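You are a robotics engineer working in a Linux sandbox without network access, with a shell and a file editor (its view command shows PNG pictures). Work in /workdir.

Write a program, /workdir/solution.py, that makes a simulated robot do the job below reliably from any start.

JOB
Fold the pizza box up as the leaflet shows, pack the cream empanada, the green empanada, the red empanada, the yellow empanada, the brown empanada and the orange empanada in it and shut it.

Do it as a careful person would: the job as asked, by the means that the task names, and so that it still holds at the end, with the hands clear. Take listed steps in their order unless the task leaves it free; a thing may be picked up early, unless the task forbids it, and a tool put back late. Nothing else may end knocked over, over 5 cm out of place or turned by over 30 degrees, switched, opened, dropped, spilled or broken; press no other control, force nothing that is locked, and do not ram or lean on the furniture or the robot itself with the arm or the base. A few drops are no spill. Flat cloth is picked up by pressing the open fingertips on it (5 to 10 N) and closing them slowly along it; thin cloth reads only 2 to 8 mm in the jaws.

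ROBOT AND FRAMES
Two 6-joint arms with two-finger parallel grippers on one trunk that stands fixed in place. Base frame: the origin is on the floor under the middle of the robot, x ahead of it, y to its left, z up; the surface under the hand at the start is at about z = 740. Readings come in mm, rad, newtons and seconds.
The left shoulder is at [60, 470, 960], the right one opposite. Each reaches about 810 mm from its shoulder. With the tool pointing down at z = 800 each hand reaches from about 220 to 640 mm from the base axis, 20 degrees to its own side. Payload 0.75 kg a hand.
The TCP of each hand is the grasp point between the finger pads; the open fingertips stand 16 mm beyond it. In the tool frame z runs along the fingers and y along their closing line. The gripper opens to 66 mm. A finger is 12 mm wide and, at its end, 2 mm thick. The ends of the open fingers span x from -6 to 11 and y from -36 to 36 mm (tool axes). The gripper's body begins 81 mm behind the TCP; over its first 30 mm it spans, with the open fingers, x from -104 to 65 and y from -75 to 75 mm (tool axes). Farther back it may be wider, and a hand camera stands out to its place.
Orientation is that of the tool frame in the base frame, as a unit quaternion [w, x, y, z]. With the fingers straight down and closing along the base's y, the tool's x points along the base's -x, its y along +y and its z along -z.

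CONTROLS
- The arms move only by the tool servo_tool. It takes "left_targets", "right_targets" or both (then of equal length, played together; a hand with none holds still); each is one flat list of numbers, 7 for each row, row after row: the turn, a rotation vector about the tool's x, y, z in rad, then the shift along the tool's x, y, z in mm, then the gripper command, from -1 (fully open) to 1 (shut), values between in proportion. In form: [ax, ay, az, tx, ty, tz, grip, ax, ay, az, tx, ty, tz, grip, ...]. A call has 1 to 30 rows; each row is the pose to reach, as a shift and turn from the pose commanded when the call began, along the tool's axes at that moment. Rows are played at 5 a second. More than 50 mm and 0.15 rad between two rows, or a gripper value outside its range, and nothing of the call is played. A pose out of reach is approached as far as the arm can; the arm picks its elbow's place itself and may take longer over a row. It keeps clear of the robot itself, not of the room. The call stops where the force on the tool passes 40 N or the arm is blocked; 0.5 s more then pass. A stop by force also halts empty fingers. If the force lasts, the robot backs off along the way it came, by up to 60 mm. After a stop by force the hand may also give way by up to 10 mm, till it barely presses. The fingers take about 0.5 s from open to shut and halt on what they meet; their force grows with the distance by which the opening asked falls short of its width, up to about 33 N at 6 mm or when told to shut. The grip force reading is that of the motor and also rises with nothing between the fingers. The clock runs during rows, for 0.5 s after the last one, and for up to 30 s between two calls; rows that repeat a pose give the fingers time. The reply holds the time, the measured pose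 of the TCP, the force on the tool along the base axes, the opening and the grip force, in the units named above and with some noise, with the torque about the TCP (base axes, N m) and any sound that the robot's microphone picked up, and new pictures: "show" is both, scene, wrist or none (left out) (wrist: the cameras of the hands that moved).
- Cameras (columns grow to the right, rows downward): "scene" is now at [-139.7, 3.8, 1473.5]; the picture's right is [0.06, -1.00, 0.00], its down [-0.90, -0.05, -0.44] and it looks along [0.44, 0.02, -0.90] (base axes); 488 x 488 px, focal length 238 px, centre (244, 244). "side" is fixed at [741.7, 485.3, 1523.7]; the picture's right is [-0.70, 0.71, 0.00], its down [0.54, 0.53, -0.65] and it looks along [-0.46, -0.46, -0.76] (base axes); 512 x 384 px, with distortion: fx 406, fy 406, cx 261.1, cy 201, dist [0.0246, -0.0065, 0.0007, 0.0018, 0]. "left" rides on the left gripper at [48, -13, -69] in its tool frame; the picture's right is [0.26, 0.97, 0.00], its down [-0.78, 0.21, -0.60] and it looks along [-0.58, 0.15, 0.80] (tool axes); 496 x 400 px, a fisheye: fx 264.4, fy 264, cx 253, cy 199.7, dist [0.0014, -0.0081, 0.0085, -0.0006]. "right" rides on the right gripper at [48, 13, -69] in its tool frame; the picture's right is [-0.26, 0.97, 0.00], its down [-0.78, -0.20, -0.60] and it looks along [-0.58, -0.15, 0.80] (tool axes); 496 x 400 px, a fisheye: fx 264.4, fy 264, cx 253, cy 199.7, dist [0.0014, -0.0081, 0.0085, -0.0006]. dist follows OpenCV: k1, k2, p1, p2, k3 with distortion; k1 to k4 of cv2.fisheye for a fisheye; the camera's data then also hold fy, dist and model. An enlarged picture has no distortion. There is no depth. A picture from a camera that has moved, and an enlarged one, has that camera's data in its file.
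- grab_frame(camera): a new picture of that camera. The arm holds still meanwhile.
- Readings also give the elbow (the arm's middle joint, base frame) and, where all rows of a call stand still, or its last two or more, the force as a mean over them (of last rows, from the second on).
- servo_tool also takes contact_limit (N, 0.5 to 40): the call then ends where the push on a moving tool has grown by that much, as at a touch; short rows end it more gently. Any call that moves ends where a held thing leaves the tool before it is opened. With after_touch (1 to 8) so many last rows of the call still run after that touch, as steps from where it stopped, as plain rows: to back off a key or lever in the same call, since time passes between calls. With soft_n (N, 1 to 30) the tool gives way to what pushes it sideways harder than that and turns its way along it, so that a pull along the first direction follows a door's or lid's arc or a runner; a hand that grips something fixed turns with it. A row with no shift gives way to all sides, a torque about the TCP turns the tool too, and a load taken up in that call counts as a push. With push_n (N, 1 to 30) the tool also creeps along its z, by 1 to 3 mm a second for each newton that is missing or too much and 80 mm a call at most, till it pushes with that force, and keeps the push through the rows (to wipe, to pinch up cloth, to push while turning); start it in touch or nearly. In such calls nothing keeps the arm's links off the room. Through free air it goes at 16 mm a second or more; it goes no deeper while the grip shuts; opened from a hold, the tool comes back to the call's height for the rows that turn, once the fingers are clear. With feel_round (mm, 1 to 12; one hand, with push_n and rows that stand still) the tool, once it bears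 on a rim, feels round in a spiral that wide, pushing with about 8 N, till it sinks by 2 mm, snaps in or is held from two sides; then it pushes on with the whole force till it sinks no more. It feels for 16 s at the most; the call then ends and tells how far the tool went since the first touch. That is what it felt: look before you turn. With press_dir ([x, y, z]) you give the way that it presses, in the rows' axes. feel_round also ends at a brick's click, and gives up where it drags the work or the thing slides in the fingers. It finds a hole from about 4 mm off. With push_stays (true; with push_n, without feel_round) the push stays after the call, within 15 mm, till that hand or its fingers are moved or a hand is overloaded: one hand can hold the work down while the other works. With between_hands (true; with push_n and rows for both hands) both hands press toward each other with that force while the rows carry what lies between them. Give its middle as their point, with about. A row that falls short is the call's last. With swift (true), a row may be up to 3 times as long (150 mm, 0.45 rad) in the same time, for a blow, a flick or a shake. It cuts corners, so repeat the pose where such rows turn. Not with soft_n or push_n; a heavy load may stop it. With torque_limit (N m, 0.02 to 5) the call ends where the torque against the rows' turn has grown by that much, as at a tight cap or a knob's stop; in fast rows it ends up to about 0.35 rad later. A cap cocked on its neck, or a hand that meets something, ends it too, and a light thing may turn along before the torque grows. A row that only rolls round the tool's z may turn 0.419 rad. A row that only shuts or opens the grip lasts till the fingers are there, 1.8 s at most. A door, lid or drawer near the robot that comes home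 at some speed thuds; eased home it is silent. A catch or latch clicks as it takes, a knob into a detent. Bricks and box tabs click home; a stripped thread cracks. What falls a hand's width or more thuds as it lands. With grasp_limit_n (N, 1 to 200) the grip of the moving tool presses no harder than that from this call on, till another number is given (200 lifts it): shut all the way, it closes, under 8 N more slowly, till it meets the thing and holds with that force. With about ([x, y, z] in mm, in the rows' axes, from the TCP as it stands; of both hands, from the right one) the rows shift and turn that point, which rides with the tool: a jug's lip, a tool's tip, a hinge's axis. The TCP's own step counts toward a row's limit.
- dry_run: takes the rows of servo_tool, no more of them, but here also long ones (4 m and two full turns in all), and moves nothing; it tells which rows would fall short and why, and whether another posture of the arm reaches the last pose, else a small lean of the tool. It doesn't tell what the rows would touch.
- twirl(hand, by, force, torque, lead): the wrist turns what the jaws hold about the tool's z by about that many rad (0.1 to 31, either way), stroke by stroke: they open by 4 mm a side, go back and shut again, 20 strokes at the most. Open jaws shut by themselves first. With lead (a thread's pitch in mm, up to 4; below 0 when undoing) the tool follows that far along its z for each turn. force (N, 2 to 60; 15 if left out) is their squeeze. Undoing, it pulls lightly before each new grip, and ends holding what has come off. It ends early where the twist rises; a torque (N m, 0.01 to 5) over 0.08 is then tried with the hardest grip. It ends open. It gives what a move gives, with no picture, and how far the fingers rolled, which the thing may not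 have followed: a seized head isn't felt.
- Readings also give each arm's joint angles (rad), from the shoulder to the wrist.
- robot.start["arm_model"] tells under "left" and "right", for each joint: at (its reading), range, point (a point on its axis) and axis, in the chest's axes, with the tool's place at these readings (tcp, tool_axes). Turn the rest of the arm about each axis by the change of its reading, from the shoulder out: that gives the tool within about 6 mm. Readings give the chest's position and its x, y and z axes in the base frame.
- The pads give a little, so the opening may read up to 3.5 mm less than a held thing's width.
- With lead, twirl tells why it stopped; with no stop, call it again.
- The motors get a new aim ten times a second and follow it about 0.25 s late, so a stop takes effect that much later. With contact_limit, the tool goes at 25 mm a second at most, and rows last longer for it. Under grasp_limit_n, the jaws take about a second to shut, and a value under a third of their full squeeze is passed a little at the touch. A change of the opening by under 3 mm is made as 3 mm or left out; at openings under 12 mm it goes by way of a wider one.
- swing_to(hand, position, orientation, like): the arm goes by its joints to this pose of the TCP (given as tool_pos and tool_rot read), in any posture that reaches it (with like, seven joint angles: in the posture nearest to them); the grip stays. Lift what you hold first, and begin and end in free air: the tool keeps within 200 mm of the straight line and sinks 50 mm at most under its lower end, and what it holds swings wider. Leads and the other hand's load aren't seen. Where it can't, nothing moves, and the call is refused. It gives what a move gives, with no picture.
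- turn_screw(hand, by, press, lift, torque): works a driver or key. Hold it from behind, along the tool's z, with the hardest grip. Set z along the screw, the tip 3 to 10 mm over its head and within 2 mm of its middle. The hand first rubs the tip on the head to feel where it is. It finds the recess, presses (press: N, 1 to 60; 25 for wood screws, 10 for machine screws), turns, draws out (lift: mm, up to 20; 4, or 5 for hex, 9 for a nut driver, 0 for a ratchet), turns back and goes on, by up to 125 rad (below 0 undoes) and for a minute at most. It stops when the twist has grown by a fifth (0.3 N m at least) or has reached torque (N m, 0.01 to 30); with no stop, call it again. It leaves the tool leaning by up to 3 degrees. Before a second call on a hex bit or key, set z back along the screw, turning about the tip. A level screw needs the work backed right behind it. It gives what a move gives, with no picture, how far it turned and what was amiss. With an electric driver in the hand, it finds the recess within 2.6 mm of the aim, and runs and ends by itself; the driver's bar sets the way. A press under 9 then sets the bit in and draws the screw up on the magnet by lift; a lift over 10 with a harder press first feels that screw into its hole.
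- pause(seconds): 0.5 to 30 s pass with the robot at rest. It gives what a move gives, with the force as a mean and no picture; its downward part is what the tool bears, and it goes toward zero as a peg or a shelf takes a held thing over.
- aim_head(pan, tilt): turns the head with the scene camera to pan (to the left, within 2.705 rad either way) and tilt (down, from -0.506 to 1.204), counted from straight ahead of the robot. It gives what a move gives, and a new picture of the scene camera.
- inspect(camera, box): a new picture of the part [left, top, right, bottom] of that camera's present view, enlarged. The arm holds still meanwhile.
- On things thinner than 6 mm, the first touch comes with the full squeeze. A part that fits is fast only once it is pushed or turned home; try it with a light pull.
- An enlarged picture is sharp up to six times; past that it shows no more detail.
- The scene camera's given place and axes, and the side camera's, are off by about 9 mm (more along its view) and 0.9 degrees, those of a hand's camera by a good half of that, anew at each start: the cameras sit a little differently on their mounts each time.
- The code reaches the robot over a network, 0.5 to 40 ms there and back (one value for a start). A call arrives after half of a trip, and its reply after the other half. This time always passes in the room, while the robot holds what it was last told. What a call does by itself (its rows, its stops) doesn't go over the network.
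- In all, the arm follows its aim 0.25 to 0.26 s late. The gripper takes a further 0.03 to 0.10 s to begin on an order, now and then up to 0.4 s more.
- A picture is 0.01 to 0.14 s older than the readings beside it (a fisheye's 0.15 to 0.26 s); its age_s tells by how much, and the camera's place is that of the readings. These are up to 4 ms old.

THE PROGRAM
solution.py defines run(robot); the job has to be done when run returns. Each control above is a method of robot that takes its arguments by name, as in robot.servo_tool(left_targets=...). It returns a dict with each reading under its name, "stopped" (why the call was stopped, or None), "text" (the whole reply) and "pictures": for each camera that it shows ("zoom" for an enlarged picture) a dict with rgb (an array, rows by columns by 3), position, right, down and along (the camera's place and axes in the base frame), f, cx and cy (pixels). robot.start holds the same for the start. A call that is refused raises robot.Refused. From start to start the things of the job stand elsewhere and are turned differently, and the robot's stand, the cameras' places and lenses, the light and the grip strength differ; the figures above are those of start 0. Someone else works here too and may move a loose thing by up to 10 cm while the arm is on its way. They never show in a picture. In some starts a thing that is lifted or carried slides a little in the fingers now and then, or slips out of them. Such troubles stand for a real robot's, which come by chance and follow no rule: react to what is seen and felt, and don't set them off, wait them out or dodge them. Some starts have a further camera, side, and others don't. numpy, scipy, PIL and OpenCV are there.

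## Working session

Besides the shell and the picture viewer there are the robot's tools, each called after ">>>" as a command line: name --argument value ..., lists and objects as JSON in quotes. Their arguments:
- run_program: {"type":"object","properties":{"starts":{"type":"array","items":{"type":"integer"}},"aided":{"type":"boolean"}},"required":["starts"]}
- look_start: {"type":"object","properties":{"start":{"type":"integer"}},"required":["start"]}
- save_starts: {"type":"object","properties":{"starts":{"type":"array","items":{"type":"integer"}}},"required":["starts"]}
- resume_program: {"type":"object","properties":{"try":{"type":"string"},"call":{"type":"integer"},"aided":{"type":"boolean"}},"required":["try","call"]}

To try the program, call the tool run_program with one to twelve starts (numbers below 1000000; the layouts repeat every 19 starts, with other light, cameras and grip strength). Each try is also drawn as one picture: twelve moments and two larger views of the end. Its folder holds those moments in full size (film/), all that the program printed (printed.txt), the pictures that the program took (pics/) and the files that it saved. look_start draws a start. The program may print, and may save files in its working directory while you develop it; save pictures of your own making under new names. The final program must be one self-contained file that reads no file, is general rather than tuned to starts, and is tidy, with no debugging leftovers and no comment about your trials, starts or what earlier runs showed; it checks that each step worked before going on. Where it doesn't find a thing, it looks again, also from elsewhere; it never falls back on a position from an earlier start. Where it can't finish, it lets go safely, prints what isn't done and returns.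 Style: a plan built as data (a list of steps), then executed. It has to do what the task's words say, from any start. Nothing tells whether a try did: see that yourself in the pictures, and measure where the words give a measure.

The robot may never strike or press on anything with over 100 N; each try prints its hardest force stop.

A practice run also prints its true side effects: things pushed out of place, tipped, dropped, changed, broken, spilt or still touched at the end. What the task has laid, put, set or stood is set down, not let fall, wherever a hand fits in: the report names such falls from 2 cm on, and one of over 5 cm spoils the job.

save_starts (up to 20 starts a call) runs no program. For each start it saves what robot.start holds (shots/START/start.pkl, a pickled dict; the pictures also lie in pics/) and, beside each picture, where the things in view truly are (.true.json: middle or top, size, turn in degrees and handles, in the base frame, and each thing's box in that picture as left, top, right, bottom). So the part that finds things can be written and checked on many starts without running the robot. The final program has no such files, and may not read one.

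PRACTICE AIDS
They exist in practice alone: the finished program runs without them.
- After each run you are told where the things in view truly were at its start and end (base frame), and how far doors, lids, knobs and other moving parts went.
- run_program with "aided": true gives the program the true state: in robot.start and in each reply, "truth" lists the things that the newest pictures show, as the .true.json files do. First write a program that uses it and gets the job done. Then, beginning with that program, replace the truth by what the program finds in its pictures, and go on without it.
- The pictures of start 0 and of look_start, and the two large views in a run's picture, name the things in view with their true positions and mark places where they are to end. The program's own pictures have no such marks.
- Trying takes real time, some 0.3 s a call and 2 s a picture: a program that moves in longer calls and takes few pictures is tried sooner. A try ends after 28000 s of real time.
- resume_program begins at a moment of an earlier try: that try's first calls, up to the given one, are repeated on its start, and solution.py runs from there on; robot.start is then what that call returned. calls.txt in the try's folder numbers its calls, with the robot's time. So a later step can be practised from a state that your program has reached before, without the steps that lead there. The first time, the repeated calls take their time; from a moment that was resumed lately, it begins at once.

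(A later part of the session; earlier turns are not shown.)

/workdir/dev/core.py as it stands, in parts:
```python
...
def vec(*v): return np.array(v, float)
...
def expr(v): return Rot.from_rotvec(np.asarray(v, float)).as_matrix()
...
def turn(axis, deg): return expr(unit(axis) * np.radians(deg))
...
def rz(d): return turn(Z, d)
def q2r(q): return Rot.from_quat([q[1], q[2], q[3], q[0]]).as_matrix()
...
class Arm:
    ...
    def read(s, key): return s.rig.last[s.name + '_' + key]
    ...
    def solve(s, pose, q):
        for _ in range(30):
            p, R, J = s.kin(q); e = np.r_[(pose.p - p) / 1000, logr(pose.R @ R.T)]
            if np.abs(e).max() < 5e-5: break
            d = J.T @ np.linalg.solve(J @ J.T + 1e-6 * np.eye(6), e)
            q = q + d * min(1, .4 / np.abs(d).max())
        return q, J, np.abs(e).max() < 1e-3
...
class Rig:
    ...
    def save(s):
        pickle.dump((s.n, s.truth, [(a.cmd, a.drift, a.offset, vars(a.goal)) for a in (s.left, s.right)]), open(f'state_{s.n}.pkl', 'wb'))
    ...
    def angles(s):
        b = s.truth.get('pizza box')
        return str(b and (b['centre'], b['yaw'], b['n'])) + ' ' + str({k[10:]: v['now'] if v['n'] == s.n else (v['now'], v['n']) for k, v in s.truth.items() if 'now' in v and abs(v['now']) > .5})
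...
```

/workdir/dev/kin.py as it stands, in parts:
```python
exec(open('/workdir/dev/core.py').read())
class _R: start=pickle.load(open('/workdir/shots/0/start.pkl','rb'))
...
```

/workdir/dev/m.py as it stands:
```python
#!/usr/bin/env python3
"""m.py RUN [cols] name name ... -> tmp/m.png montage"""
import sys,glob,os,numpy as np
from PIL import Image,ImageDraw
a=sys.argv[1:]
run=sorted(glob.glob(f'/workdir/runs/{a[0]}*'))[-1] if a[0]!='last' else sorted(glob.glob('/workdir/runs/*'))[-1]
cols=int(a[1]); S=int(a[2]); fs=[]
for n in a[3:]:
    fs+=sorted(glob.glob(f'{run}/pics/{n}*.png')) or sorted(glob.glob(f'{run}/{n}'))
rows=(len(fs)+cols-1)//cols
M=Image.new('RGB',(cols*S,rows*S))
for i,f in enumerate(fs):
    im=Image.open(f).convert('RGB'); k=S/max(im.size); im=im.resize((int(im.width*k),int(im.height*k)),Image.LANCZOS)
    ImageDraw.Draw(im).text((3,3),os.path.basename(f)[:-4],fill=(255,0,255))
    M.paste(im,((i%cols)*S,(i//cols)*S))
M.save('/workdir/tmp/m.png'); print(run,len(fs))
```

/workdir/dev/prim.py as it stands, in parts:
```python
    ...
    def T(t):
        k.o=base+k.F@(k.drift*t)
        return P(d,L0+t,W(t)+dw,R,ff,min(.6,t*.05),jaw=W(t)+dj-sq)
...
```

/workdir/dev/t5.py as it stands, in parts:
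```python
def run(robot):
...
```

View /workdir/tmp/m.png

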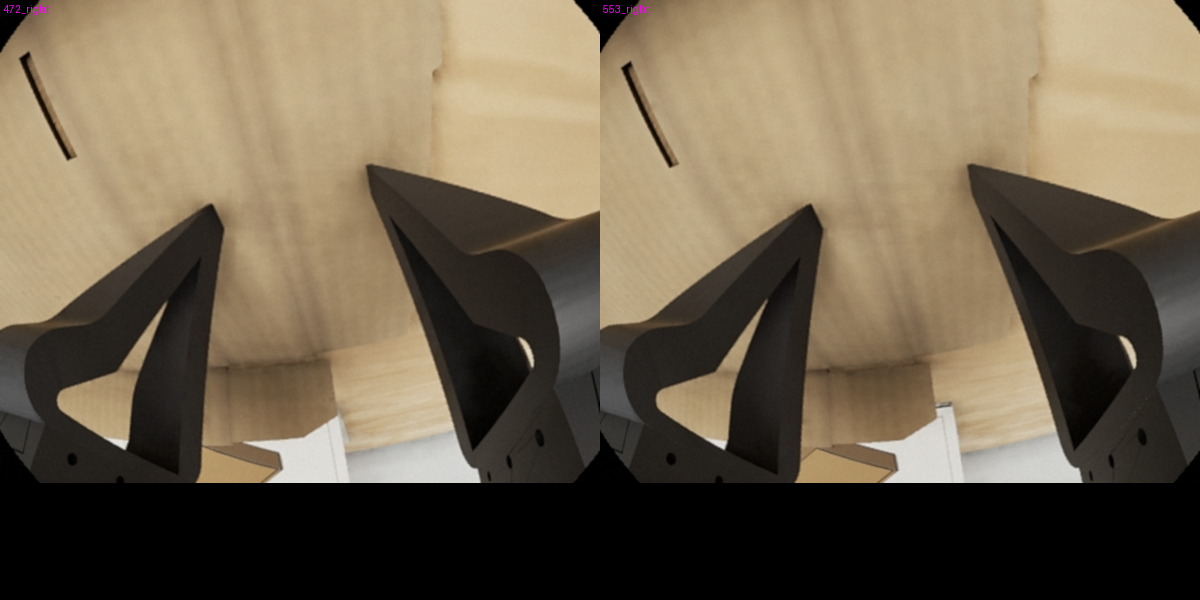

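```bash
cd /workdir && for d in runs/*; do echo -n "$(basename $d):$(ls $d/pics 2>/dev/null | grep -c right.png)/$(ls $d/pics 2>/dev/null | grep -c zoom.png) "; done; echo; cat dev/lib0.py | head -50; cat shots/3/pics/000_right.json; wc -l dev/fit.py dev/fitlib.py tmp/vo.py
```

```text
002_start18:1/8 003_start18:8/4 004_start18:8/0 005_start18:1/0 006_start18:1/0 007_start18:1/0 008_start18:2/0 009_start18:11/1 010_start18:11/1 011_start18:7/0 012_start0:1/0 013_start0:13/0 014_start0:12/3 015_start0:12/2 016_start0:13/0 017_start18:7/0 018_start0:0/1 019_start0:2/1 020_start0:3/1 021_start0:12/0 022_start0:5/0 023_start18:7/0 024_start18:3/0 025_start18:5/0 026_start18:1/0 026_start37:1/0 027_start18:1/0 028_start18:10/0 029_start18:19/0 030_start18:4/0 031_start18:25/0 032_start18:17/0 033_start3:16/0 034_start3:20/0 035_start3:19/0 036_start3:1/0 037_start3:4/0 038_start4:5/0 039_start4:3/0 040_start4:8/0 041_start4:9/0 042_start4:9/0 043_start4:9/0 044_start4:1/0 045_start4:3/0 046_start4:6/0 047_start4:5/0 048_start4:6/0 049_start4:9/0 050_start4:45/0 051_start18:25/0 051_start4:23/0 052_start4:22/0 052_start7:20/0 053_start3:25/0 053_start4:27/0 054_start4:1/0 055_start4:25/0 056_start4:34/0 057_start4:22/0 058_start4:27/0 059_start4:18/0 060_start4:23/0 061_start4:16/0 062_start4:19/0 063_start4:39/0 064_start4:32/0 065_start4:138/0 066_start4:50/0 
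import numpy as np, pickle, cv2, time, os
from scipy.spatial.transform import Rotation as Rot
from PIL import Image
np.set_printoptions(precision=1, suppress=True, linewidth=160)
DOWN = np.array([[-1., 0, 0], [0, 1, 0], [0, 0, -1]])
def rv(v): return Rot.from_rotvec(np.asarray(v, float)).as_matrix()
def rz(d): return rv([0, 0, np.radians(d)])
def rx(d): return rv([np.radians(d), 0, 0])
def ry(d): return rv([0, np.radians(d), 0])
def logr(R): return Rot.from_matrix(R).as_rotvec()
def q2r(q): return Rot.from_quat([q[1], q[2], q[3], q[0]]).as_matrix()
def r2q(R):
    q = Rot.from_matrix(R).as_quat(); return [float(q[3]), float(q[0]), float(q[1]), float(q[2])]
def gw(w): return float(np.clip(1 - w / 33., -1, 1))
def project(p, P):
    d = np.asarray(P, float) - p['position']; x = d @ p['right']; y = d @ p['down']; z = d @ p['along']
    if p.get('model') == 'fisheye':
        r = np.hypot(x, y) + 1e-9; t = np.arctan2(r, z); k = p['dist']
        s = t * (1 + k[0] * t**2 + k[1] * t**4 + k[2] * t**6 + k[3] * t**8) / r
        return np.stack([p['cx'] + p['f'] * x * s, p['cy'] + p['fy'] * y * s], -1)
    return np.stack([p['cx'] + p['f'] * x / z, p['cy'] + p['f'] * y / z], -1)
class Dev:
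    def __init__(s, robot):
        s.r = robot; s.last = robot.start; s.cmd = {}; s.w = {'left': 66., 'right': 66.}; s.n = 0; s.truth = {}
        s.note(robot.start); s.n = 0
    def note(s, r):
        s.n += 1
        if 'right_tool_pos' in r:
            s.last = r
            for l in r['text'].split('\n'):
                if not l.startswith(('time:', 'left_', 'right_', 'chest', 'head pan', 'right joints allow', 'left joints allow', 'stops so far')): print(f'  [{s.n}]', l)
        for t in r.get('truth') or []:
            s.truth[t['name']] = dict(t, n=s.n)
        return r
    def save(s):
        pickle.dump((s.cmd, s.w, s.n, s.truth), open(f'state_{s.n}.pkl', 'wb'))
    def load(s, f):
        s.cmd, s.w, s.n, s.truth = pickle.load(open(f, 'rb'))
    def meas(s, h): return np.array(s.last[h + '_tool_pos']), q2r(s.last[h + '_tool_rot'])
    def swing(s, h, p, R, **k):
        s.note(s.r.swing_to(hand=h, position=[float(v) for v in p], orientation=r2q(R), **k)); s.cmd[h] = (np.array(p, float), R)
    def rows(s, h, poses, **k):
        r = None
        for i in range(0, len(poses), 30):
            p0, R0 = s.cmd[h]; flat = []
            for p, R, w in poses[i:i + 30]:
                flat += list(logr(R0.T @ R)) + list(R0.T @ (p - p0)) + [gw(w)]
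            r = s.note(s.r.servo_tool(**{h + '_targets': [float(v) for v in flat]}, **k))
            s.cmd[h] = (np.array(p, float), R); s.w[h] = w
            if r['stopped']: print('STOPPED', r['stopped']); break
{"position": [290.7, -87.0, 1071.0], "right": [0.2524, 0.9673, -0.0253], "down": [0.7853, -0.1896, 0.5894], "along": [0.5653, -0.1686, -0.8075], "f": 264.4, "cx": 253.0, "cy": 199.7, "fy": 264.0, "dist": [0.0014, -0.0081, 0.0085, -0.0006], "model": "fisheye", "age_s": 0.255}  49 dev/fit.py
  24 dev/fitlib.py
  35 tmp/vo.py
 108 total
```

```bash
cd /workdir && python3 - <<'E'
from PIL import Image,ImageDraw
M=Image.new('RGB',(5*330,4*266))
for i in range(19):
    im=Image.open(f'shots/{i}/pics/000_right.png').convert('RGB').resize((330,266),Image.LANCZOS); ImageDraw.Draw(im).text((3,3),str(i),fill=(255,0,255)); M.paste(im,((i%5)*330,(i//5)*266))
M.save('tmp/m.png')
E
```

```text
(no output)
```

View /workdir/tmp/m.png

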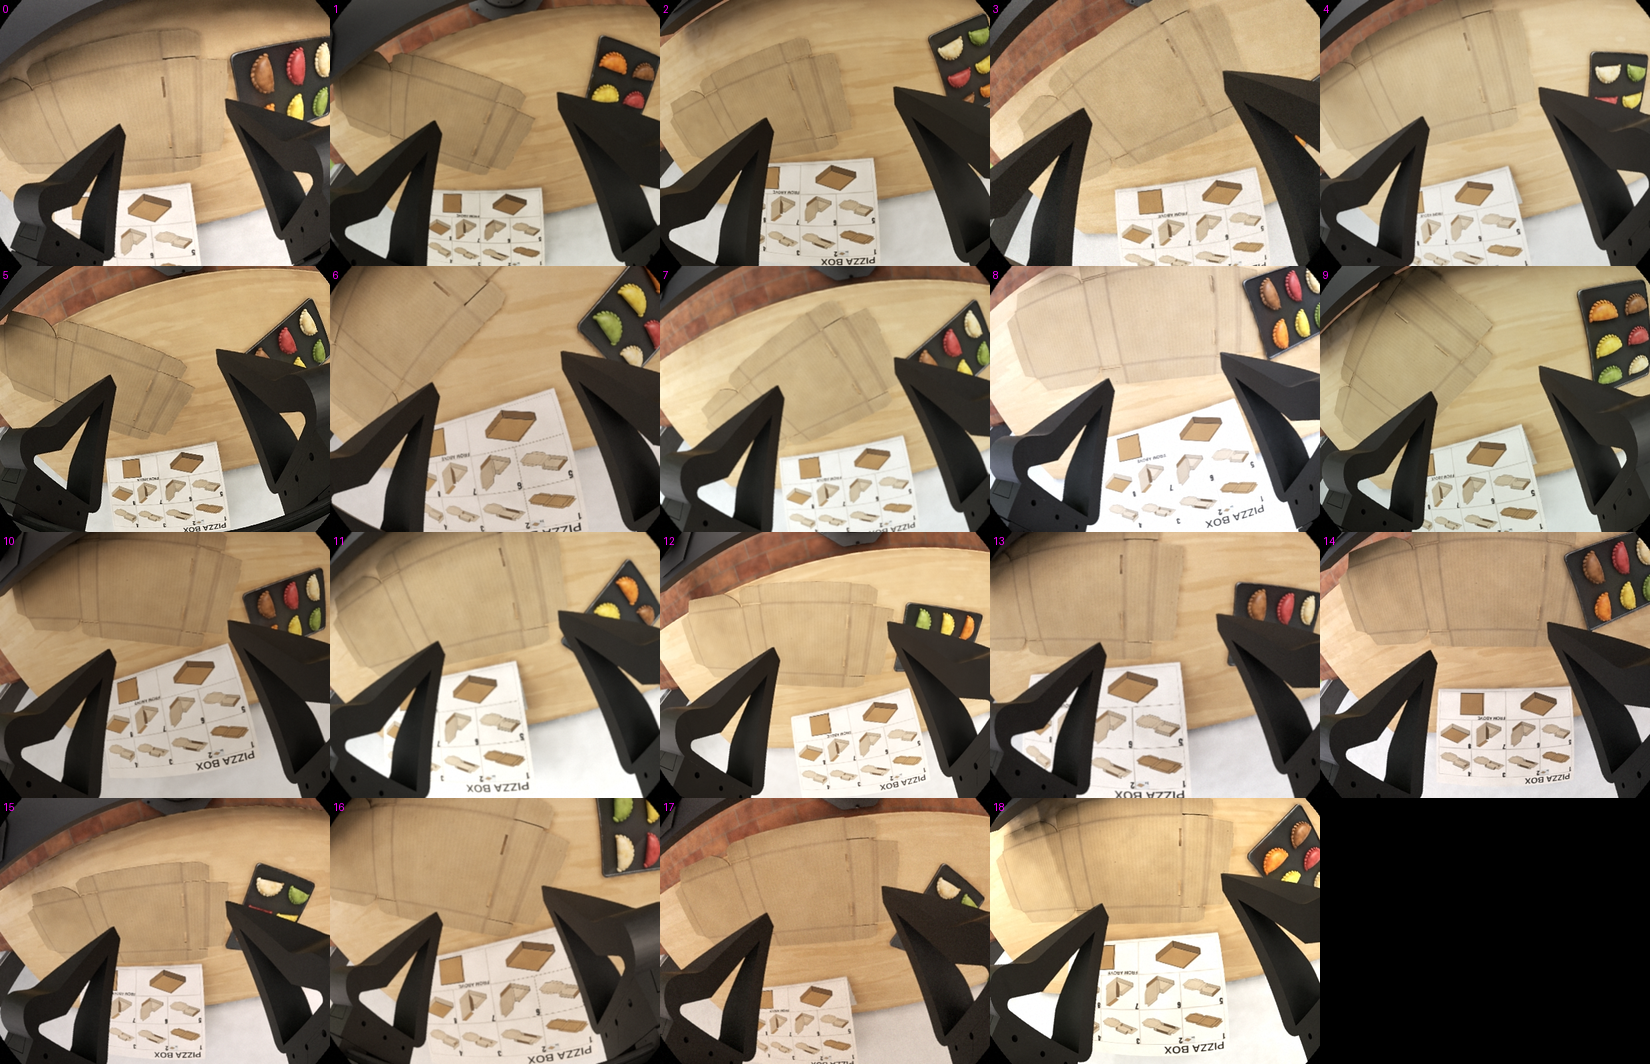

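```bash
cd /workdir && python3 dev/m.py 066 3 520 446_right 447_right 451_right 457_right 460_right 554_right; ls runs/066_start4/pics | grep json | head -12 | tr '\n' ' '; ls runs/066_start4/pics | grep png | head -34 | tr '\n' ' '; cat runs/066_start4/pics/554_right.json
```

```text
/workdir/runs/066_start4 6
366_right.json 367_scene.json 369_right.json 372_right.json 373_right.json 374_right.json 375_right.json 378_right.json 379_right.json 380_right.json 382_right.json 386_right.json 366_right.png 367_scene.png 369_right.png 372_right.png 373_right.png 374_right.png 375_right.png 378_right.png 379_right.png 380_right.png 382_right.png 386_right.png 387_scene.png 389_right.png 401_right.png 402_right.png 408_right.png 409_right.png 410_right.png 416_right.png 417_right.png 423_right.png 424_right.png 425_right.png 431_right.png 432_right.png 438_right.png 439_right.png 440_right.png 446_right.png 447_right.png 448_right.png 449_scene.png 451_right.png {"position": [367.0, -115.7, 873.6], "right": [0.0312, 0.979, 0.2012], "down": [0.717, -0.1621, 0.6778], "along": [0.6963, 0.1231, -0.7071], "f": 264.4, "cx": 253.0, "cy": 199.7, "fy": 264.0, "dist": [0.0014, -0.0081, 0.0085, -0.0006], "model": "fisheye", "age_s": 0.199}
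```

View /workdir/tmp/m.png

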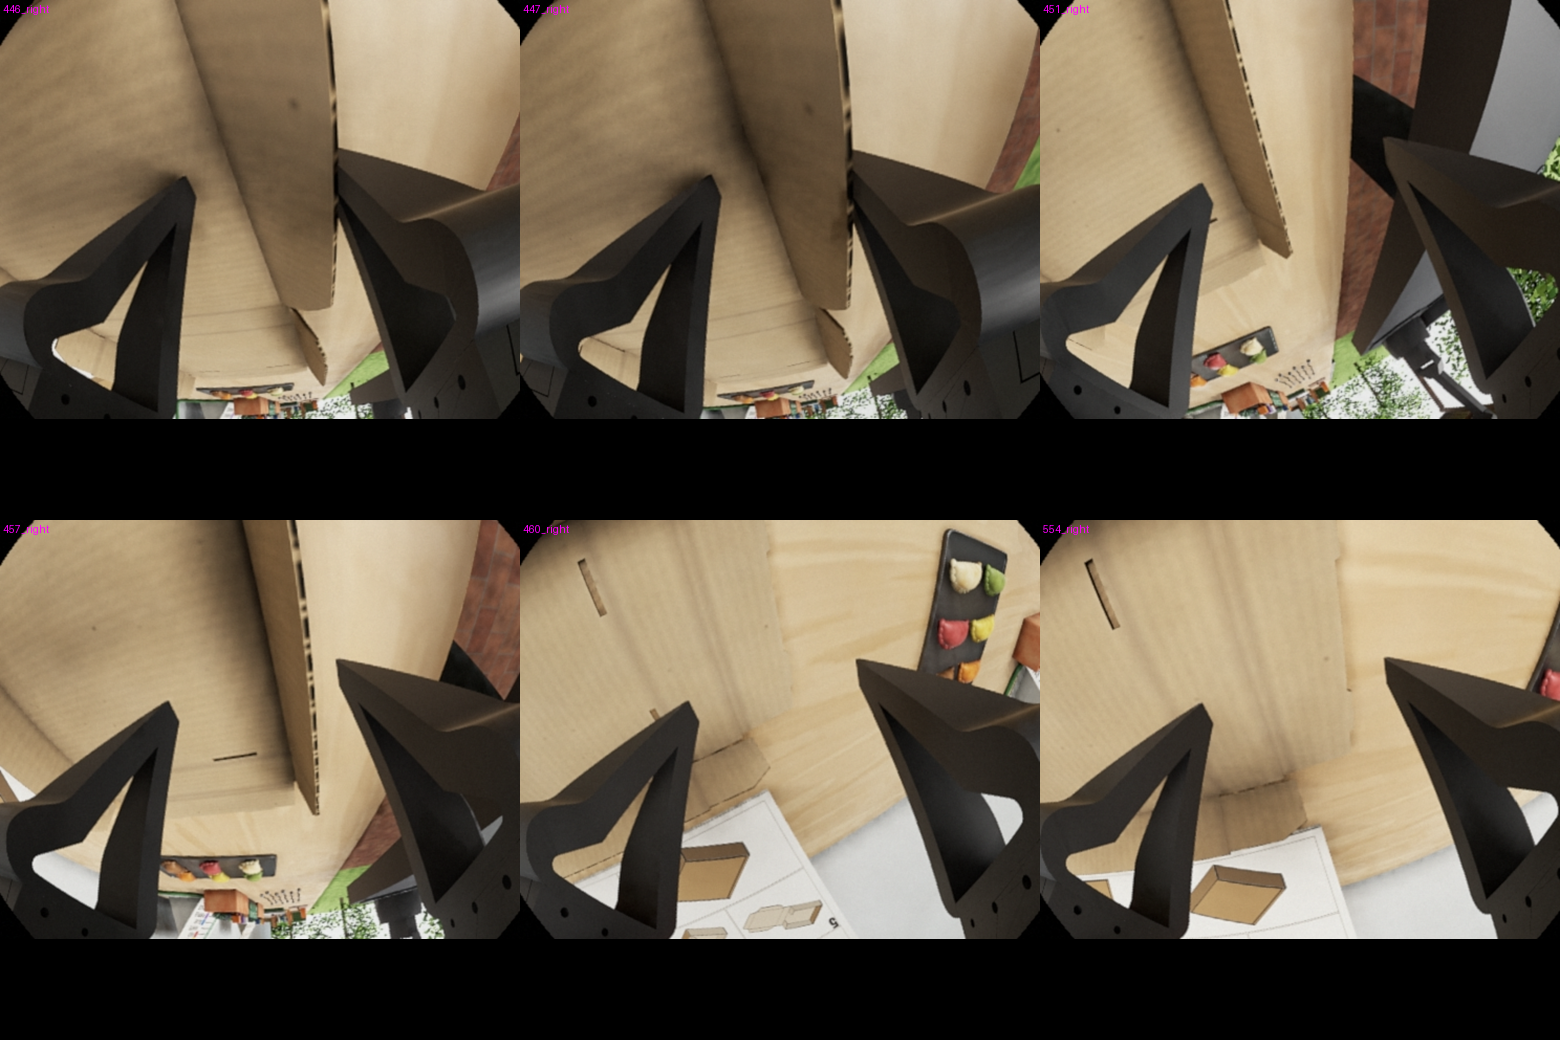

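```bash
mkdir -p /workdir/tmp && cd /workdir && cat > dev/see.py <<'E'
from scipy.ndimage import gaussian_filter1d
# name: parent, a point of the crease, way out from it in degrees, outline (all in the flat blank)
PANELS = {'base': (None, None, None, [(-101.4, -106.6), (101.4, -106.6), (101.4, 106.6), (-101.4, 106.6)]),
          'front': ('base', (0, 106.6), 90, [(102, 106.6), (102, 154.7), (-102, 154.7), (-102, 106.6)]),
          'top': ('front', (0, 154.7), 90, [(99, 154.7), (99, 161.4), (-99, 161.4), (-99, 154.7)]),
          'inner': ('top', (0, 161.4), 90, [(99, 161.4), (96.5, 207.3), (-96.5, 207.3), (-99, 161.4)]),
          'back': ('base', (0, -106.6), -90, [(102, -106.6), (102, -155), (-102, -155), (-102, -106.6)]),
          'lid': ('back', (0, -155), -90, [(97, -155), (97, -358), (-97, -358), (-97, -155)]),
          'flap': ('lid', (0, -358), -90, [(92.5, -358), (81, -398), (-81, -398), (-92.5, -358)])}
for side, e in (('far', 1), ('near', -1)):
    PANELS[side] = ('base', (101.4 * e, 0), 90 - 90 * e, [(101.4 * e, 103.1), (149.5 * e, 103.1), (149.5 * e, -103.1), (101.4 * e, -103.1)])
    PANELS[side + ' front ear'] = (side, (0, 103.1), 90, [(105 * e, 103.1), (105 * e, 163), (138 * e, 163), (148 * e, 142), (148 * e, 103.1)])
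    PANELS[side + ' back ear'] = (side, (0, -103.1), -90, [(105 * e, -103.1), (105 * e, -159), (138 * e, -159), (148 * e, -139), (148 * e, -103.1)])
    PANELS[side + ' wing'] = ('lid', (97 * e, 0), 90 - 90 * e, [(97 * e, -161), (137 * e, -206), (137 * e, -337), (97 * e, -351)])
def panel_frames(angles):
    """turn and shift that take each panel from the flat blank to its folded place"""
    frames = {}
    for name, (parent, point, way, _) in PANELS.items():
        if parent is None: frames[name] = (np.eye(3), np.zeros(3)); continue
        R, t = frames[parent]; Q = turn(rz(way) @ -Y, angles.get(name, 0)); p = vec(*point, -1.5)
        frames[name] = (R @ Q, R @ (p - Q @ p) + t)
    return frames
def blank_lines():
    lines = [('base', (37.5 * e, 99.9), (74.5 * e, 99.9), 'slot') for e in (1, -1)]
    for name, (parent, point, way, outline) in PANELS.items():
        if parent is None: continue
        lines.append((parent, outline[-1], outline[0], name))
        for a, b in zip(outline, outline[1:]):
            middle = (vec(*a) + b) / 2
            if not any(p == name and abs((middle - q) @ rz(w)[:2, 0]) < .1 for p, q, w, _ in PANELS.values()): lines.append((name, a, b, 'edge'))
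    pieces = []
    for panel, a, b, kind in lines:
        a, b = vec(*a, 0), vec(*b, 0); n = int(round(np.linalg.norm(b - a) / 20))
        pieces += [(panel, kind, a + (b - a) * (i + .5) / n - Z * 1.5 * (kind == 'edge'), (b - a) / n) for i in range(n)]
    return pieces
PIECES = blank_lines()
class View:
    def __init__(s, picture, shift=np.zeros(3)):
        s.data = picture; s.rgb = np.asarray(picture['rgb'])
        s.R = Rot.from_matrix(np.array([picture['right'], picture['down'], picture['along']]).T).as_matrix()
        s.p = np.array(picture['position'], float) + shift
        s.log = np.log(s.rgb.astype(np.float32) + 8); grey = cv2.GaussianBlur(s.rgb.max(2), (0, 0), 1)
        dark = cv2.morphologyEx((grey < .5 * np.percentile(grey, 65)).astype(np.uint8), cv2.MORPH_OPEN, np.ones((7, 7)))
        s.clear = 1 - cv2.dilate(dark, np.ones((9, 9))).astype(np.float32)
    def pixels(s, points):
        c = s.data; x, y, z = np.moveaxis((points - s.p) @ s.R, -1, 0)
        if c.get('model') == 'fisheye':
            r = np.hypot(x, y) + 1e-9; t = np.arctan2(r, z); k = t * np.polyval([*c['dist'][::-1], 1], t * t) / r
        else: k = 1 / np.maximum(z, 1)
        return np.stack([c['cx'] - .5 + c['f'] * x * k, c['cy'] - .5 + c.get('fy', c['f']) * y * k], -1)
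    def sample(s, image, points):
        px = s.pixels(points).astype(np.float32); flat = px.reshape(-1, px.shape[-2], 2)
        out = cv2.remap(image, flat, None, cv2.INTER_LINEAR)
        return out.reshape(px.shape[:-1] + image.shape[2:])
def hidden(points, owners, eye, frames):
    out = np.zeros(len(points), bool)
    for name, (R, t) in frames.items():
        a, e = (points - t) @ R + 1.5 * Z, (eye - t) @ R + 1.5 * Z
        k = a[:, 2] / (a[:, 2] - e[2] + 1e-9); hit = (a + (e - a) * k[:, None])[:, :2]
        poly = np.array(PANELS[name][3]); d = np.roll(poly, -1, 0) - poly; rel = hit[:, None] - poly
        side = d[:, 0] * rel[..., 1] - d[:, 1] * rel[..., 0]
        out |= (k * np.linalg.norm(e - a, axis=1) > 4) & (k < 1) & ((side > 0).all(1) | (side < 0).all(1)) & (owners != name)
    return out
OWNERS, KINDS = (np.array([p[i] for p in PIECES]) for i in (0, 1))
def placed(frames):
    return (np.array([frames[n][0] @ p + frames[n][1] for n, _, p, _ in PIECES]), np.array([frames[n][0] @ d for n, _, _, d in PIECES]))
def evidence(view, c, B, angles, reach):
    """for each piece of crease or edge in sight: how much the picture looks like it, at each sideways offset"""
    frames = panel_frames(angles); mid, run = placed(frames); eye = B.T @ (view.p - c)
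    ray = mid - eye; far = np.linalg.norm(ray, axis=1); normal = np.cross(ray, run); size = np.linalg.norm(normal, axis=1); normal /= size[:, None]
    face = np.array([abs(frames[n][0][:, 2] @ r) for n, r in zip(OWNERS, ray)]) / far
    use = ~hidden(mid, OWNERS, eye, frames) & (view.sample(view.clear, (c + mid @ B.T)[None])[0] > .9) & (size / far > 7)
    use &= (KINDS == 'edge') | (face > .3)
    i = np.flatnonzero(use); offsets = np.arange(-reach - 8, reach + 8.1, .5)
    if not len(i): return i, mid[i], normal[i], offsets, np.zeros((0, len(offsets)))
    points = c + (mid[i, None, None] + np.linspace(-.45, .45, 10)[:, None, None] * run[i, None, None, :][:, :, 0][:, None] + offsets[:, None] * normal[i, None, None]) @ B.T
    profile = view.sample(view.log, points).mean(1); clear = view.sample(view.clear, points).min(1) > .9
    pixel = far[i] / view.data['f']; out = np.zeros(clear.shape)
    for j, (kind, row) in enumerate(zip(KINDS[i], profile)):
        grey = row.mean(1); fine = 2 * np.hypot(.6, .8 * pixel[j]); wide = 2 * np.hypot(2.4 * face[i[j]], .8 * pixel[j])
        step = gaussian_filter1d(row, fine, 0, 1) * fine * 2.5
        edge = np.abs(step.mean(1)) + np.abs(step[:, 0] - step[:, 2]) + np.maximum(gaussian_filter1d(grey, fine, 0, 2), 0) * fine ** 2 * 2
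        valley = np.maximum(gaussian_filter1d(grey, wide, 0, 2), 0) * wide ** 2 * 3
        r = edge if kind == 'edge' else valley + .5 * edge * (angles.get(kind, 0) > 20)
        r = r * (cv2.erode(clear[j].astype(np.uint8), np.ones((5, 1)))[:, 0] > 0)
        top = cv2.dilate(r, np.ones((13, 1)))[:, 0] + 1e-6
        out[j] = (r / top) ** 2 * top ** 2 / (top ** 2 + .06 ** 2) * (2 if kind == 'slot' else 1)
    return i, mid[i], normal[i], offsets[16:-16], out[:, 16:-16]
def fit_blank(view, c, B, angles, pivot, spread, loose={}, rounds=(22, 7, 3)):
    """moves the model till it matches the picture; spread: mm and degrees of doubt in the pose; loose: degrees of doubt in creases"""
    angles = dict(angles); sigma = np.r_[spread[:3], np.radians(spread[3:]), list(loose.values())]; total = np.zeros(len(sigma))
    rng = np.random.default_rng(0); cover = np.diag(sigma ** 2)
    for reach in rounds:
        i, mid, normal, offsets, score = evidence(view, c, B, angles, reach)
        if len(i) < 6: return None
        n = normal @ B.T; J = [n, np.cross(c + mid @ B.T - pivot, n)]
        for name in loose: J.append(((placed(panel_frames({**angles, name: angles.get(name, 0) + 1}))[0][i] - mid) * normal).sum(1)[:, None])
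        J = np.hstack(J); tries = rng.multivariate_normal(np.zeros(len(sigma)), cover, 300 if reach == rounds[0] else 30); tries[0] = 0
        rows = np.arange(len(i)); floor = score.mean(1, keepdims=True)
        for blur in np.geomspace(reach / 5, .6, 6):
            mass = gaussian_filter1d(score, 2 * blur, 1, mode='constant'); pull = gaussian_filter1d(score, 2 * blur, 1, 1, mode='constant') * 2 * blur ** 2
            for _ in range(4):
                at = np.round((tries @ J.T + reach) * 2).astype(int); inside = (at >= 0) & (at < len(offsets)); at = np.clip(at, 0, len(offsets) - 1)
                m = mass[rows, at] * inside; w = m / (m + .15) / (blur ** 2 + 1); target = offsets[at] + pull[rows, at] / (m + 1e-3)
                H = np.einsum('tn,ni,nj->tij', w, J, J, optimize=True) + np.diag(sigma ** -2.)
                tries = np.linalg.solve(H, ((w * target) @ J - total / sigma ** 2)[..., None])[..., 0]
        merit = ((mass - floor)[rows, at] * inside).sum(1) - .25 * (((tries + total) / sigma) ** 2).sum(1)
        best = merit.argmax(); d = tries[best]; total += d; cover = np.linalg.inv(H[best])
        Q = expr(d[3:6]); c, B = pivot + Q @ (c - pivot) + d[:3], Q @ B
        for name, change in zip(loose, d[6:]): angles[name] = angles.get(name, 0) + change
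    return dict(c=c, B=B, angles=angles, doubt=np.sqrt(np.diag(cover)), match=m[best].mean(), count=len(i), total=total, merit=merit[best], hits=(i, m[best]))
E
cat > dev/off.py <<'E'
import sys,json,glob,re
exec(open('/workdir/dev/core.py').read()); exec(open('/workdir/dev/see.py').read())
from PIL import Image
def load(f):
    p=json.load(open(f[:-4]+'.json')); p['rgb']=np.array(Image.open(f).convert('RGB')); return p
def overlay(v,c,B,angles,hits=None,k=1.5,tag=''):
    im=cv2.resize(v.rgb,None,fx=k,fy=k,interpolation=cv2.INTER_CUBIC); mid,run=placed(panel_frames(angles))
    I,m=hits if hits else (np.arange(len(mid)),np.ones(len(mid)))
    for i,q in zip(I,m):
        a,b=(v.pixels(c+np.array([mid[i]-run[i]*.25,mid[i]+run[i]*.25])@B.T)+.5)*k-.5
        cv2.line(im,tuple((a*16).astype(int)),tuple((b*16).astype(int)),(0,90,255) if q>.2 else (255,0,0),1,cv2.LINE_AA,4)
    cv2.putText(im,tag,(5,18),0,.55,(255,0,255),1); return im
def montage(ims,cols,f='/workdir/tmp/m.png'):
    h=max(i.shape[0] for i in ims); w=max(i.shape[1] for i in ims); M=np.zeros(((len(ims)+cols-1)//cols*h,cols*w,3),np.uint8)
    for n,i in enumerate(ims): M[n//cols*h:n//cols*h+i.shape[0],n%cols*w:n%cols*w+i.shape[1]]=i
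    Image.fromarray(M).save(f)
def truebox(s):
    for cam in ('scene','right','left','side'):
        try: T=json.load(open(f'/workdir/shots/{s}/pics/000_{cam}.true.json'))
        except: continue
        for t in (T if isinstance(T,list) else T['things']):
            if t['name']=='pizza box': return vec(*t['centre'][:2],743),rz(t['yaw']-180)
E
cat > tmp/e1.py <<'E'
exec(open('/workdir/dev/off.py').read())
ims=[];res={}
for s in range(19):
    st=pickle.load(open(f'/workdir/shots/{s}/start.pkl','rb')); v=View(st['pictures']['right']); c,B=truebox(s); t=time.time()
    r=fit_blank(v,c,B,{},np.array(st['right_tool_pos']),vec(8,8,6,3,3,3),rounds=(36,8,3))
    print(s,r['count'],'%.2f'%r['match'],r['total'][:3],np.degrees(r['total'][3:]),r['doubt'][:3],'%.1fs'%(time.time()-t)); res[s]=r
    ims.append(overlay(v,r['c'],r['B'],{},r['hits'],1,str(s))[:290])
montage(ims[:12],3); pickle.dump(res,open('/workdir/tmp/e1.pkl','wb'))
E
python3 tmp/e1.py
```

```text
0 153 0.53 [15.2 -5.3 -5.8] [-3.2 -1.1 -1.1] [0.7 0.5 0.7] 0.1s
1 169 0.55 [-1.7  3.8  6.6] [ 0.9 -1.3  1. ] [0.8 0.7 0.8] 0.2s
2 173 0.56 [-5.   8.5  7.4] [ 1.  -2.7 -2.9] [1.1 0.4 0.9] 0.1s
3 170 0.48 [-12.4   3.4  13.4] [ 0.  -1.5  6.8] [0.9 0.7 0.7] 0.1s
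4 175 0.47 [ 0.5 -3.5 -1. ] [-3.9 -3.2  0.6] [1.3 0.5 0.6] 0.1s
5 176 0.57 [ 0.7 -5.2 -9.8] [-0.2  0.6  0. ] [0.8 0.6 0.8] 0.1s
6 112 0.48 [-5.9 -3.7  8.1] [0.3 3.2 0.5] [1.  0.6 1.3] 0.1s
7 170 0.44 [1.4 4.2 1.7] [-0.4 -0.7 -1.8] [0.9 0.8 1.1] 0.1s
8 170 0.45 [ 1.7  4.7 -4.7] [-1.6 -3.  -0.6] [1.5 0.7 0.5] 0.1s
9 131 0.53 [ 5.5 -3.  -3.1] [-1.1 -3.2  3.1] [1.6 0.7 1.1] 0.1s
10 156 0.54 [-2.7 -2.1  3.4] [0.7 1.8 1.1] [1.8 1.1 0.7] 0.1s
11 167 0.49 [-4.4  0.5  3. ] [-0.5  0.8  1.8] [1.3 0.5 0.6] 0.2s
12 184 0.52 [ 0.1  2.5 -0.5] [ 1.1 -0.7 -1.6] [0.8 0.7 0.8] 0.2s
13 138 0.49 [-1.4 -1.8  0.8] [-1.3 -0.5 -1.2] [1.5 0.8 0.9] 0.1s
14 170 0.55 [-6.4 -1.4  0.9] [ 2.1  3.4 -0.5] [1.2 0.7 0.5] 0.1s
15 180 0.54 [ 4.7 -0.5  0.7] [ 1.6  0.8 -1.1] [0.7 0.7 0.9] 0.2s
16 150 0.48 [  1.4 -13.4  -7.4] [1.3 4.4 0.5] [1.  0.9 0.7] 0.1s
17 178 0.55 [-0.8 -2.3  0.3] [ 0.9  0.3 -2. ] [0.9 0.6 0.6] 0.2s
18 179 0.54 [-6.7  3.2  1.4] [ 1.   0.6 -3. ] [1.1 0.7 0.6] 0.2s
```

View /workdir/tmp/m.png

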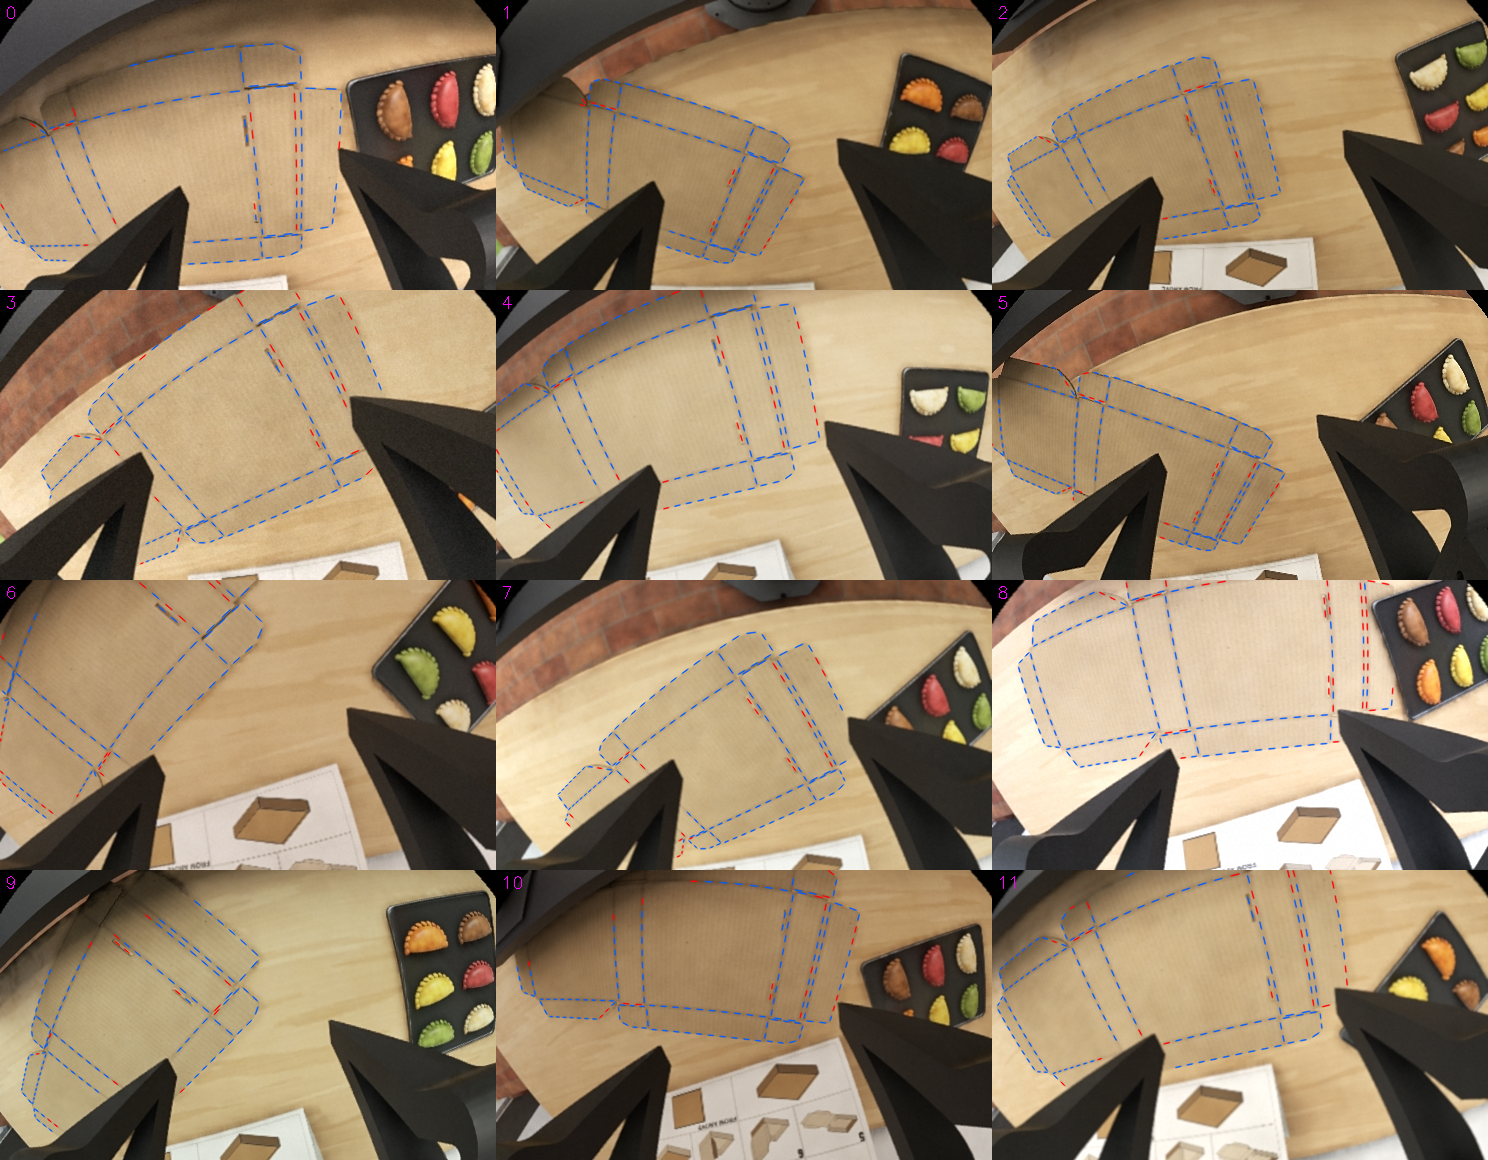

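```bash
cd /workdir && cat > tmp/e2.py <<'E'
exec(open('/workdir/dev/off.py').read())
res=pickle.load(open('/workdir/tmp/e1.pkl','rb'))
xs=np.arange(-170,170,.5); ys=np.arange(-420,230,.5); G=np.stack([*np.meshgrid(xs,ys,indexing='ij'),np.zeros((len(xs),len(ys)))],-1)
acc=0;W=0
for s in range(19):
    st=pickle.load(open(f'/workdir/shots/{s}/start.pkl','rb')); v=View(st['pictures']['right']); r=res[s]; P=r['c']+G@r['B'].T
    L=v.sample(v.log,P); m=v.sample(v.clear,P); d=np.linalg.norm(P-v.p,axis=-1); h=(v.p[2]-743)/d
    lo=cv2.GaussianBlur(L*m[...,None],(0,0),30)/(cv2.GaussianBlur(m,(0,0),30)[...,None]+1e-3)
    w=m*(h*250/d)**4; acc=acc+np.clip(L-lo,-.3,.3)*w[...,None]; W=W+w
A=acc/(W[...,None]+1e-9); np.save('/workdir/tmp/avg.npy',A)
im=np.clip(128+A*900,0,255).astype(np.uint8).copy()
mid,run=placed(panel_frames({}))
for p,d in zip(mid,run):
    a,b=[(int((q[1]+420)*2),int((q[0]+170)*2)) for q in (p-d*.12,p+d*.12)]; cv2.line(im,a,b,(255,0,0),1)
Image.fromarray(im).save('/workdir/tmp/m.png')
E
python3 tmp/e2.py
```

```text
(no output)
```

View /workdir/tmp/m.png

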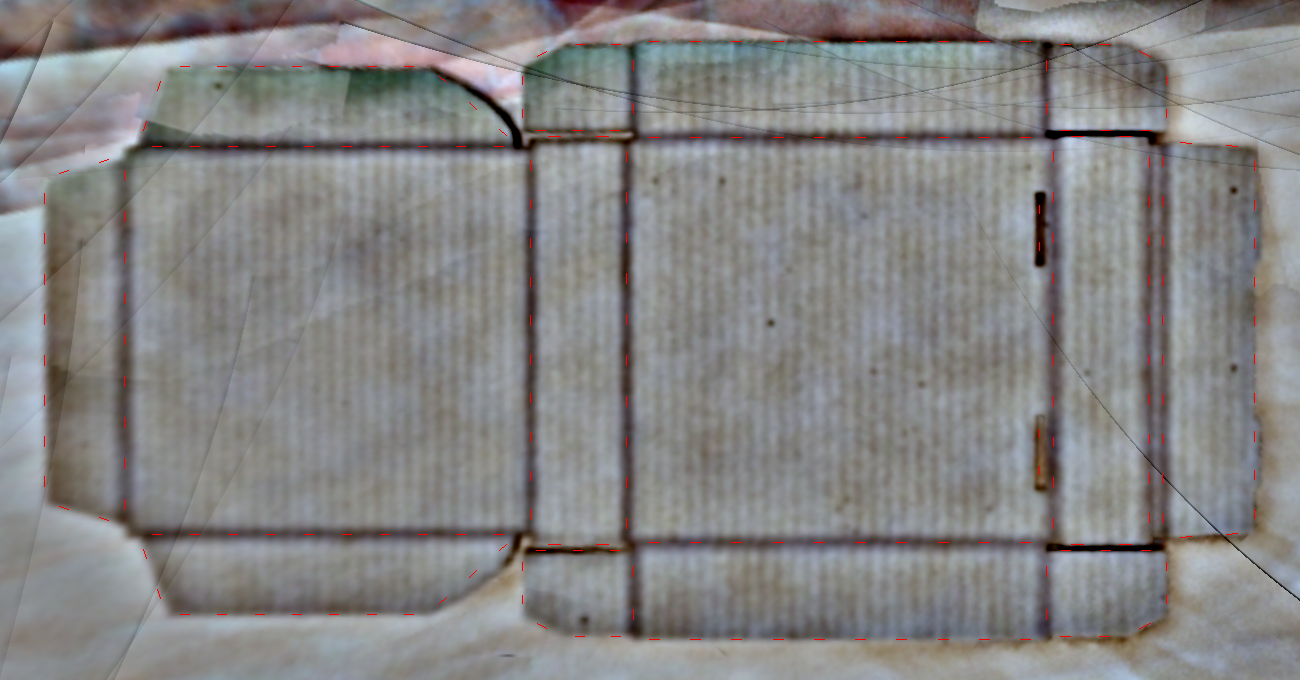

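```bash
cd /workdir && cat > tmp/e3.py <<'E'
exec(open('/workdir/dev/off.py').read())
ims=[]
for s,h in ((3,'right'),(8,'right'),(18,'right'),(4,'left')):
    st=pickle.load(open(f'/workdir/shots/{s}/start.pkl','rb')); v=View(st['pictures'][h]); p=np.array(st[h+'_tool_pos']); R=q2r(st[h+'_tool_rot'])
    print(h,(v.p-p)@R,np.round(R.T@v.R,3).tolist(),st[h+'_width'],v.data['f'],v.data['cx'],v.data['cy'])
    for e in (-1,1):
        q=v.pixels(p+np.array([[x,33*e,z] for x,z in ((-6,16),(6,16),(0,0))])@R.T); x0,y0=(q[:2].mean(0)-[45,35]).astype(int)
        im=cv2.resize((255*(v.rgb[y0:y0+90,x0:x0+90]/255)**.6).astype(np.uint8),None,fx=4,fy=4,interpolation=cv2.INTER_CUBIC)
        for t,col in zip(q,((255,0,0),(0,255,0),(0,0,255))): cv2.circle(im,tuple(((t-[x0,y0]+.5)*4).astype(int)),3,col,-1)
        ims.append(im)
montage(ims,4)
E
python3 tmp/e3.py
```

```text
right [ 47.6  12.5 -69.3] [[-0.256, -0.776, -0.576], [0.967, -0.205, -0.155], [0.002, -0.596, 0.803]] 65.9 264.4 253.0 199.7
right [ 47.4  12.8 -69.3] [[-0.255, -0.776, -0.577], [0.967, -0.205, -0.152], [-0.001, -0.597, 0.802]] 65.9 264.4 253.0 199.7
right [ 47.7  12.8 -69.3] [[-0.256, -0.774, -0.579], [0.967, -0.206, -0.151], [-0.002, -0.598, 0.801]] 65.9 264.4 253.0 199.7
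left [ 48.9 -11.9 -68.4] [[0.257, -0.776, -0.575], [0.966, 0.207, 0.152], [0.001, -0.595, 0.804]] 66.0 264.4 253.0 199.7
```

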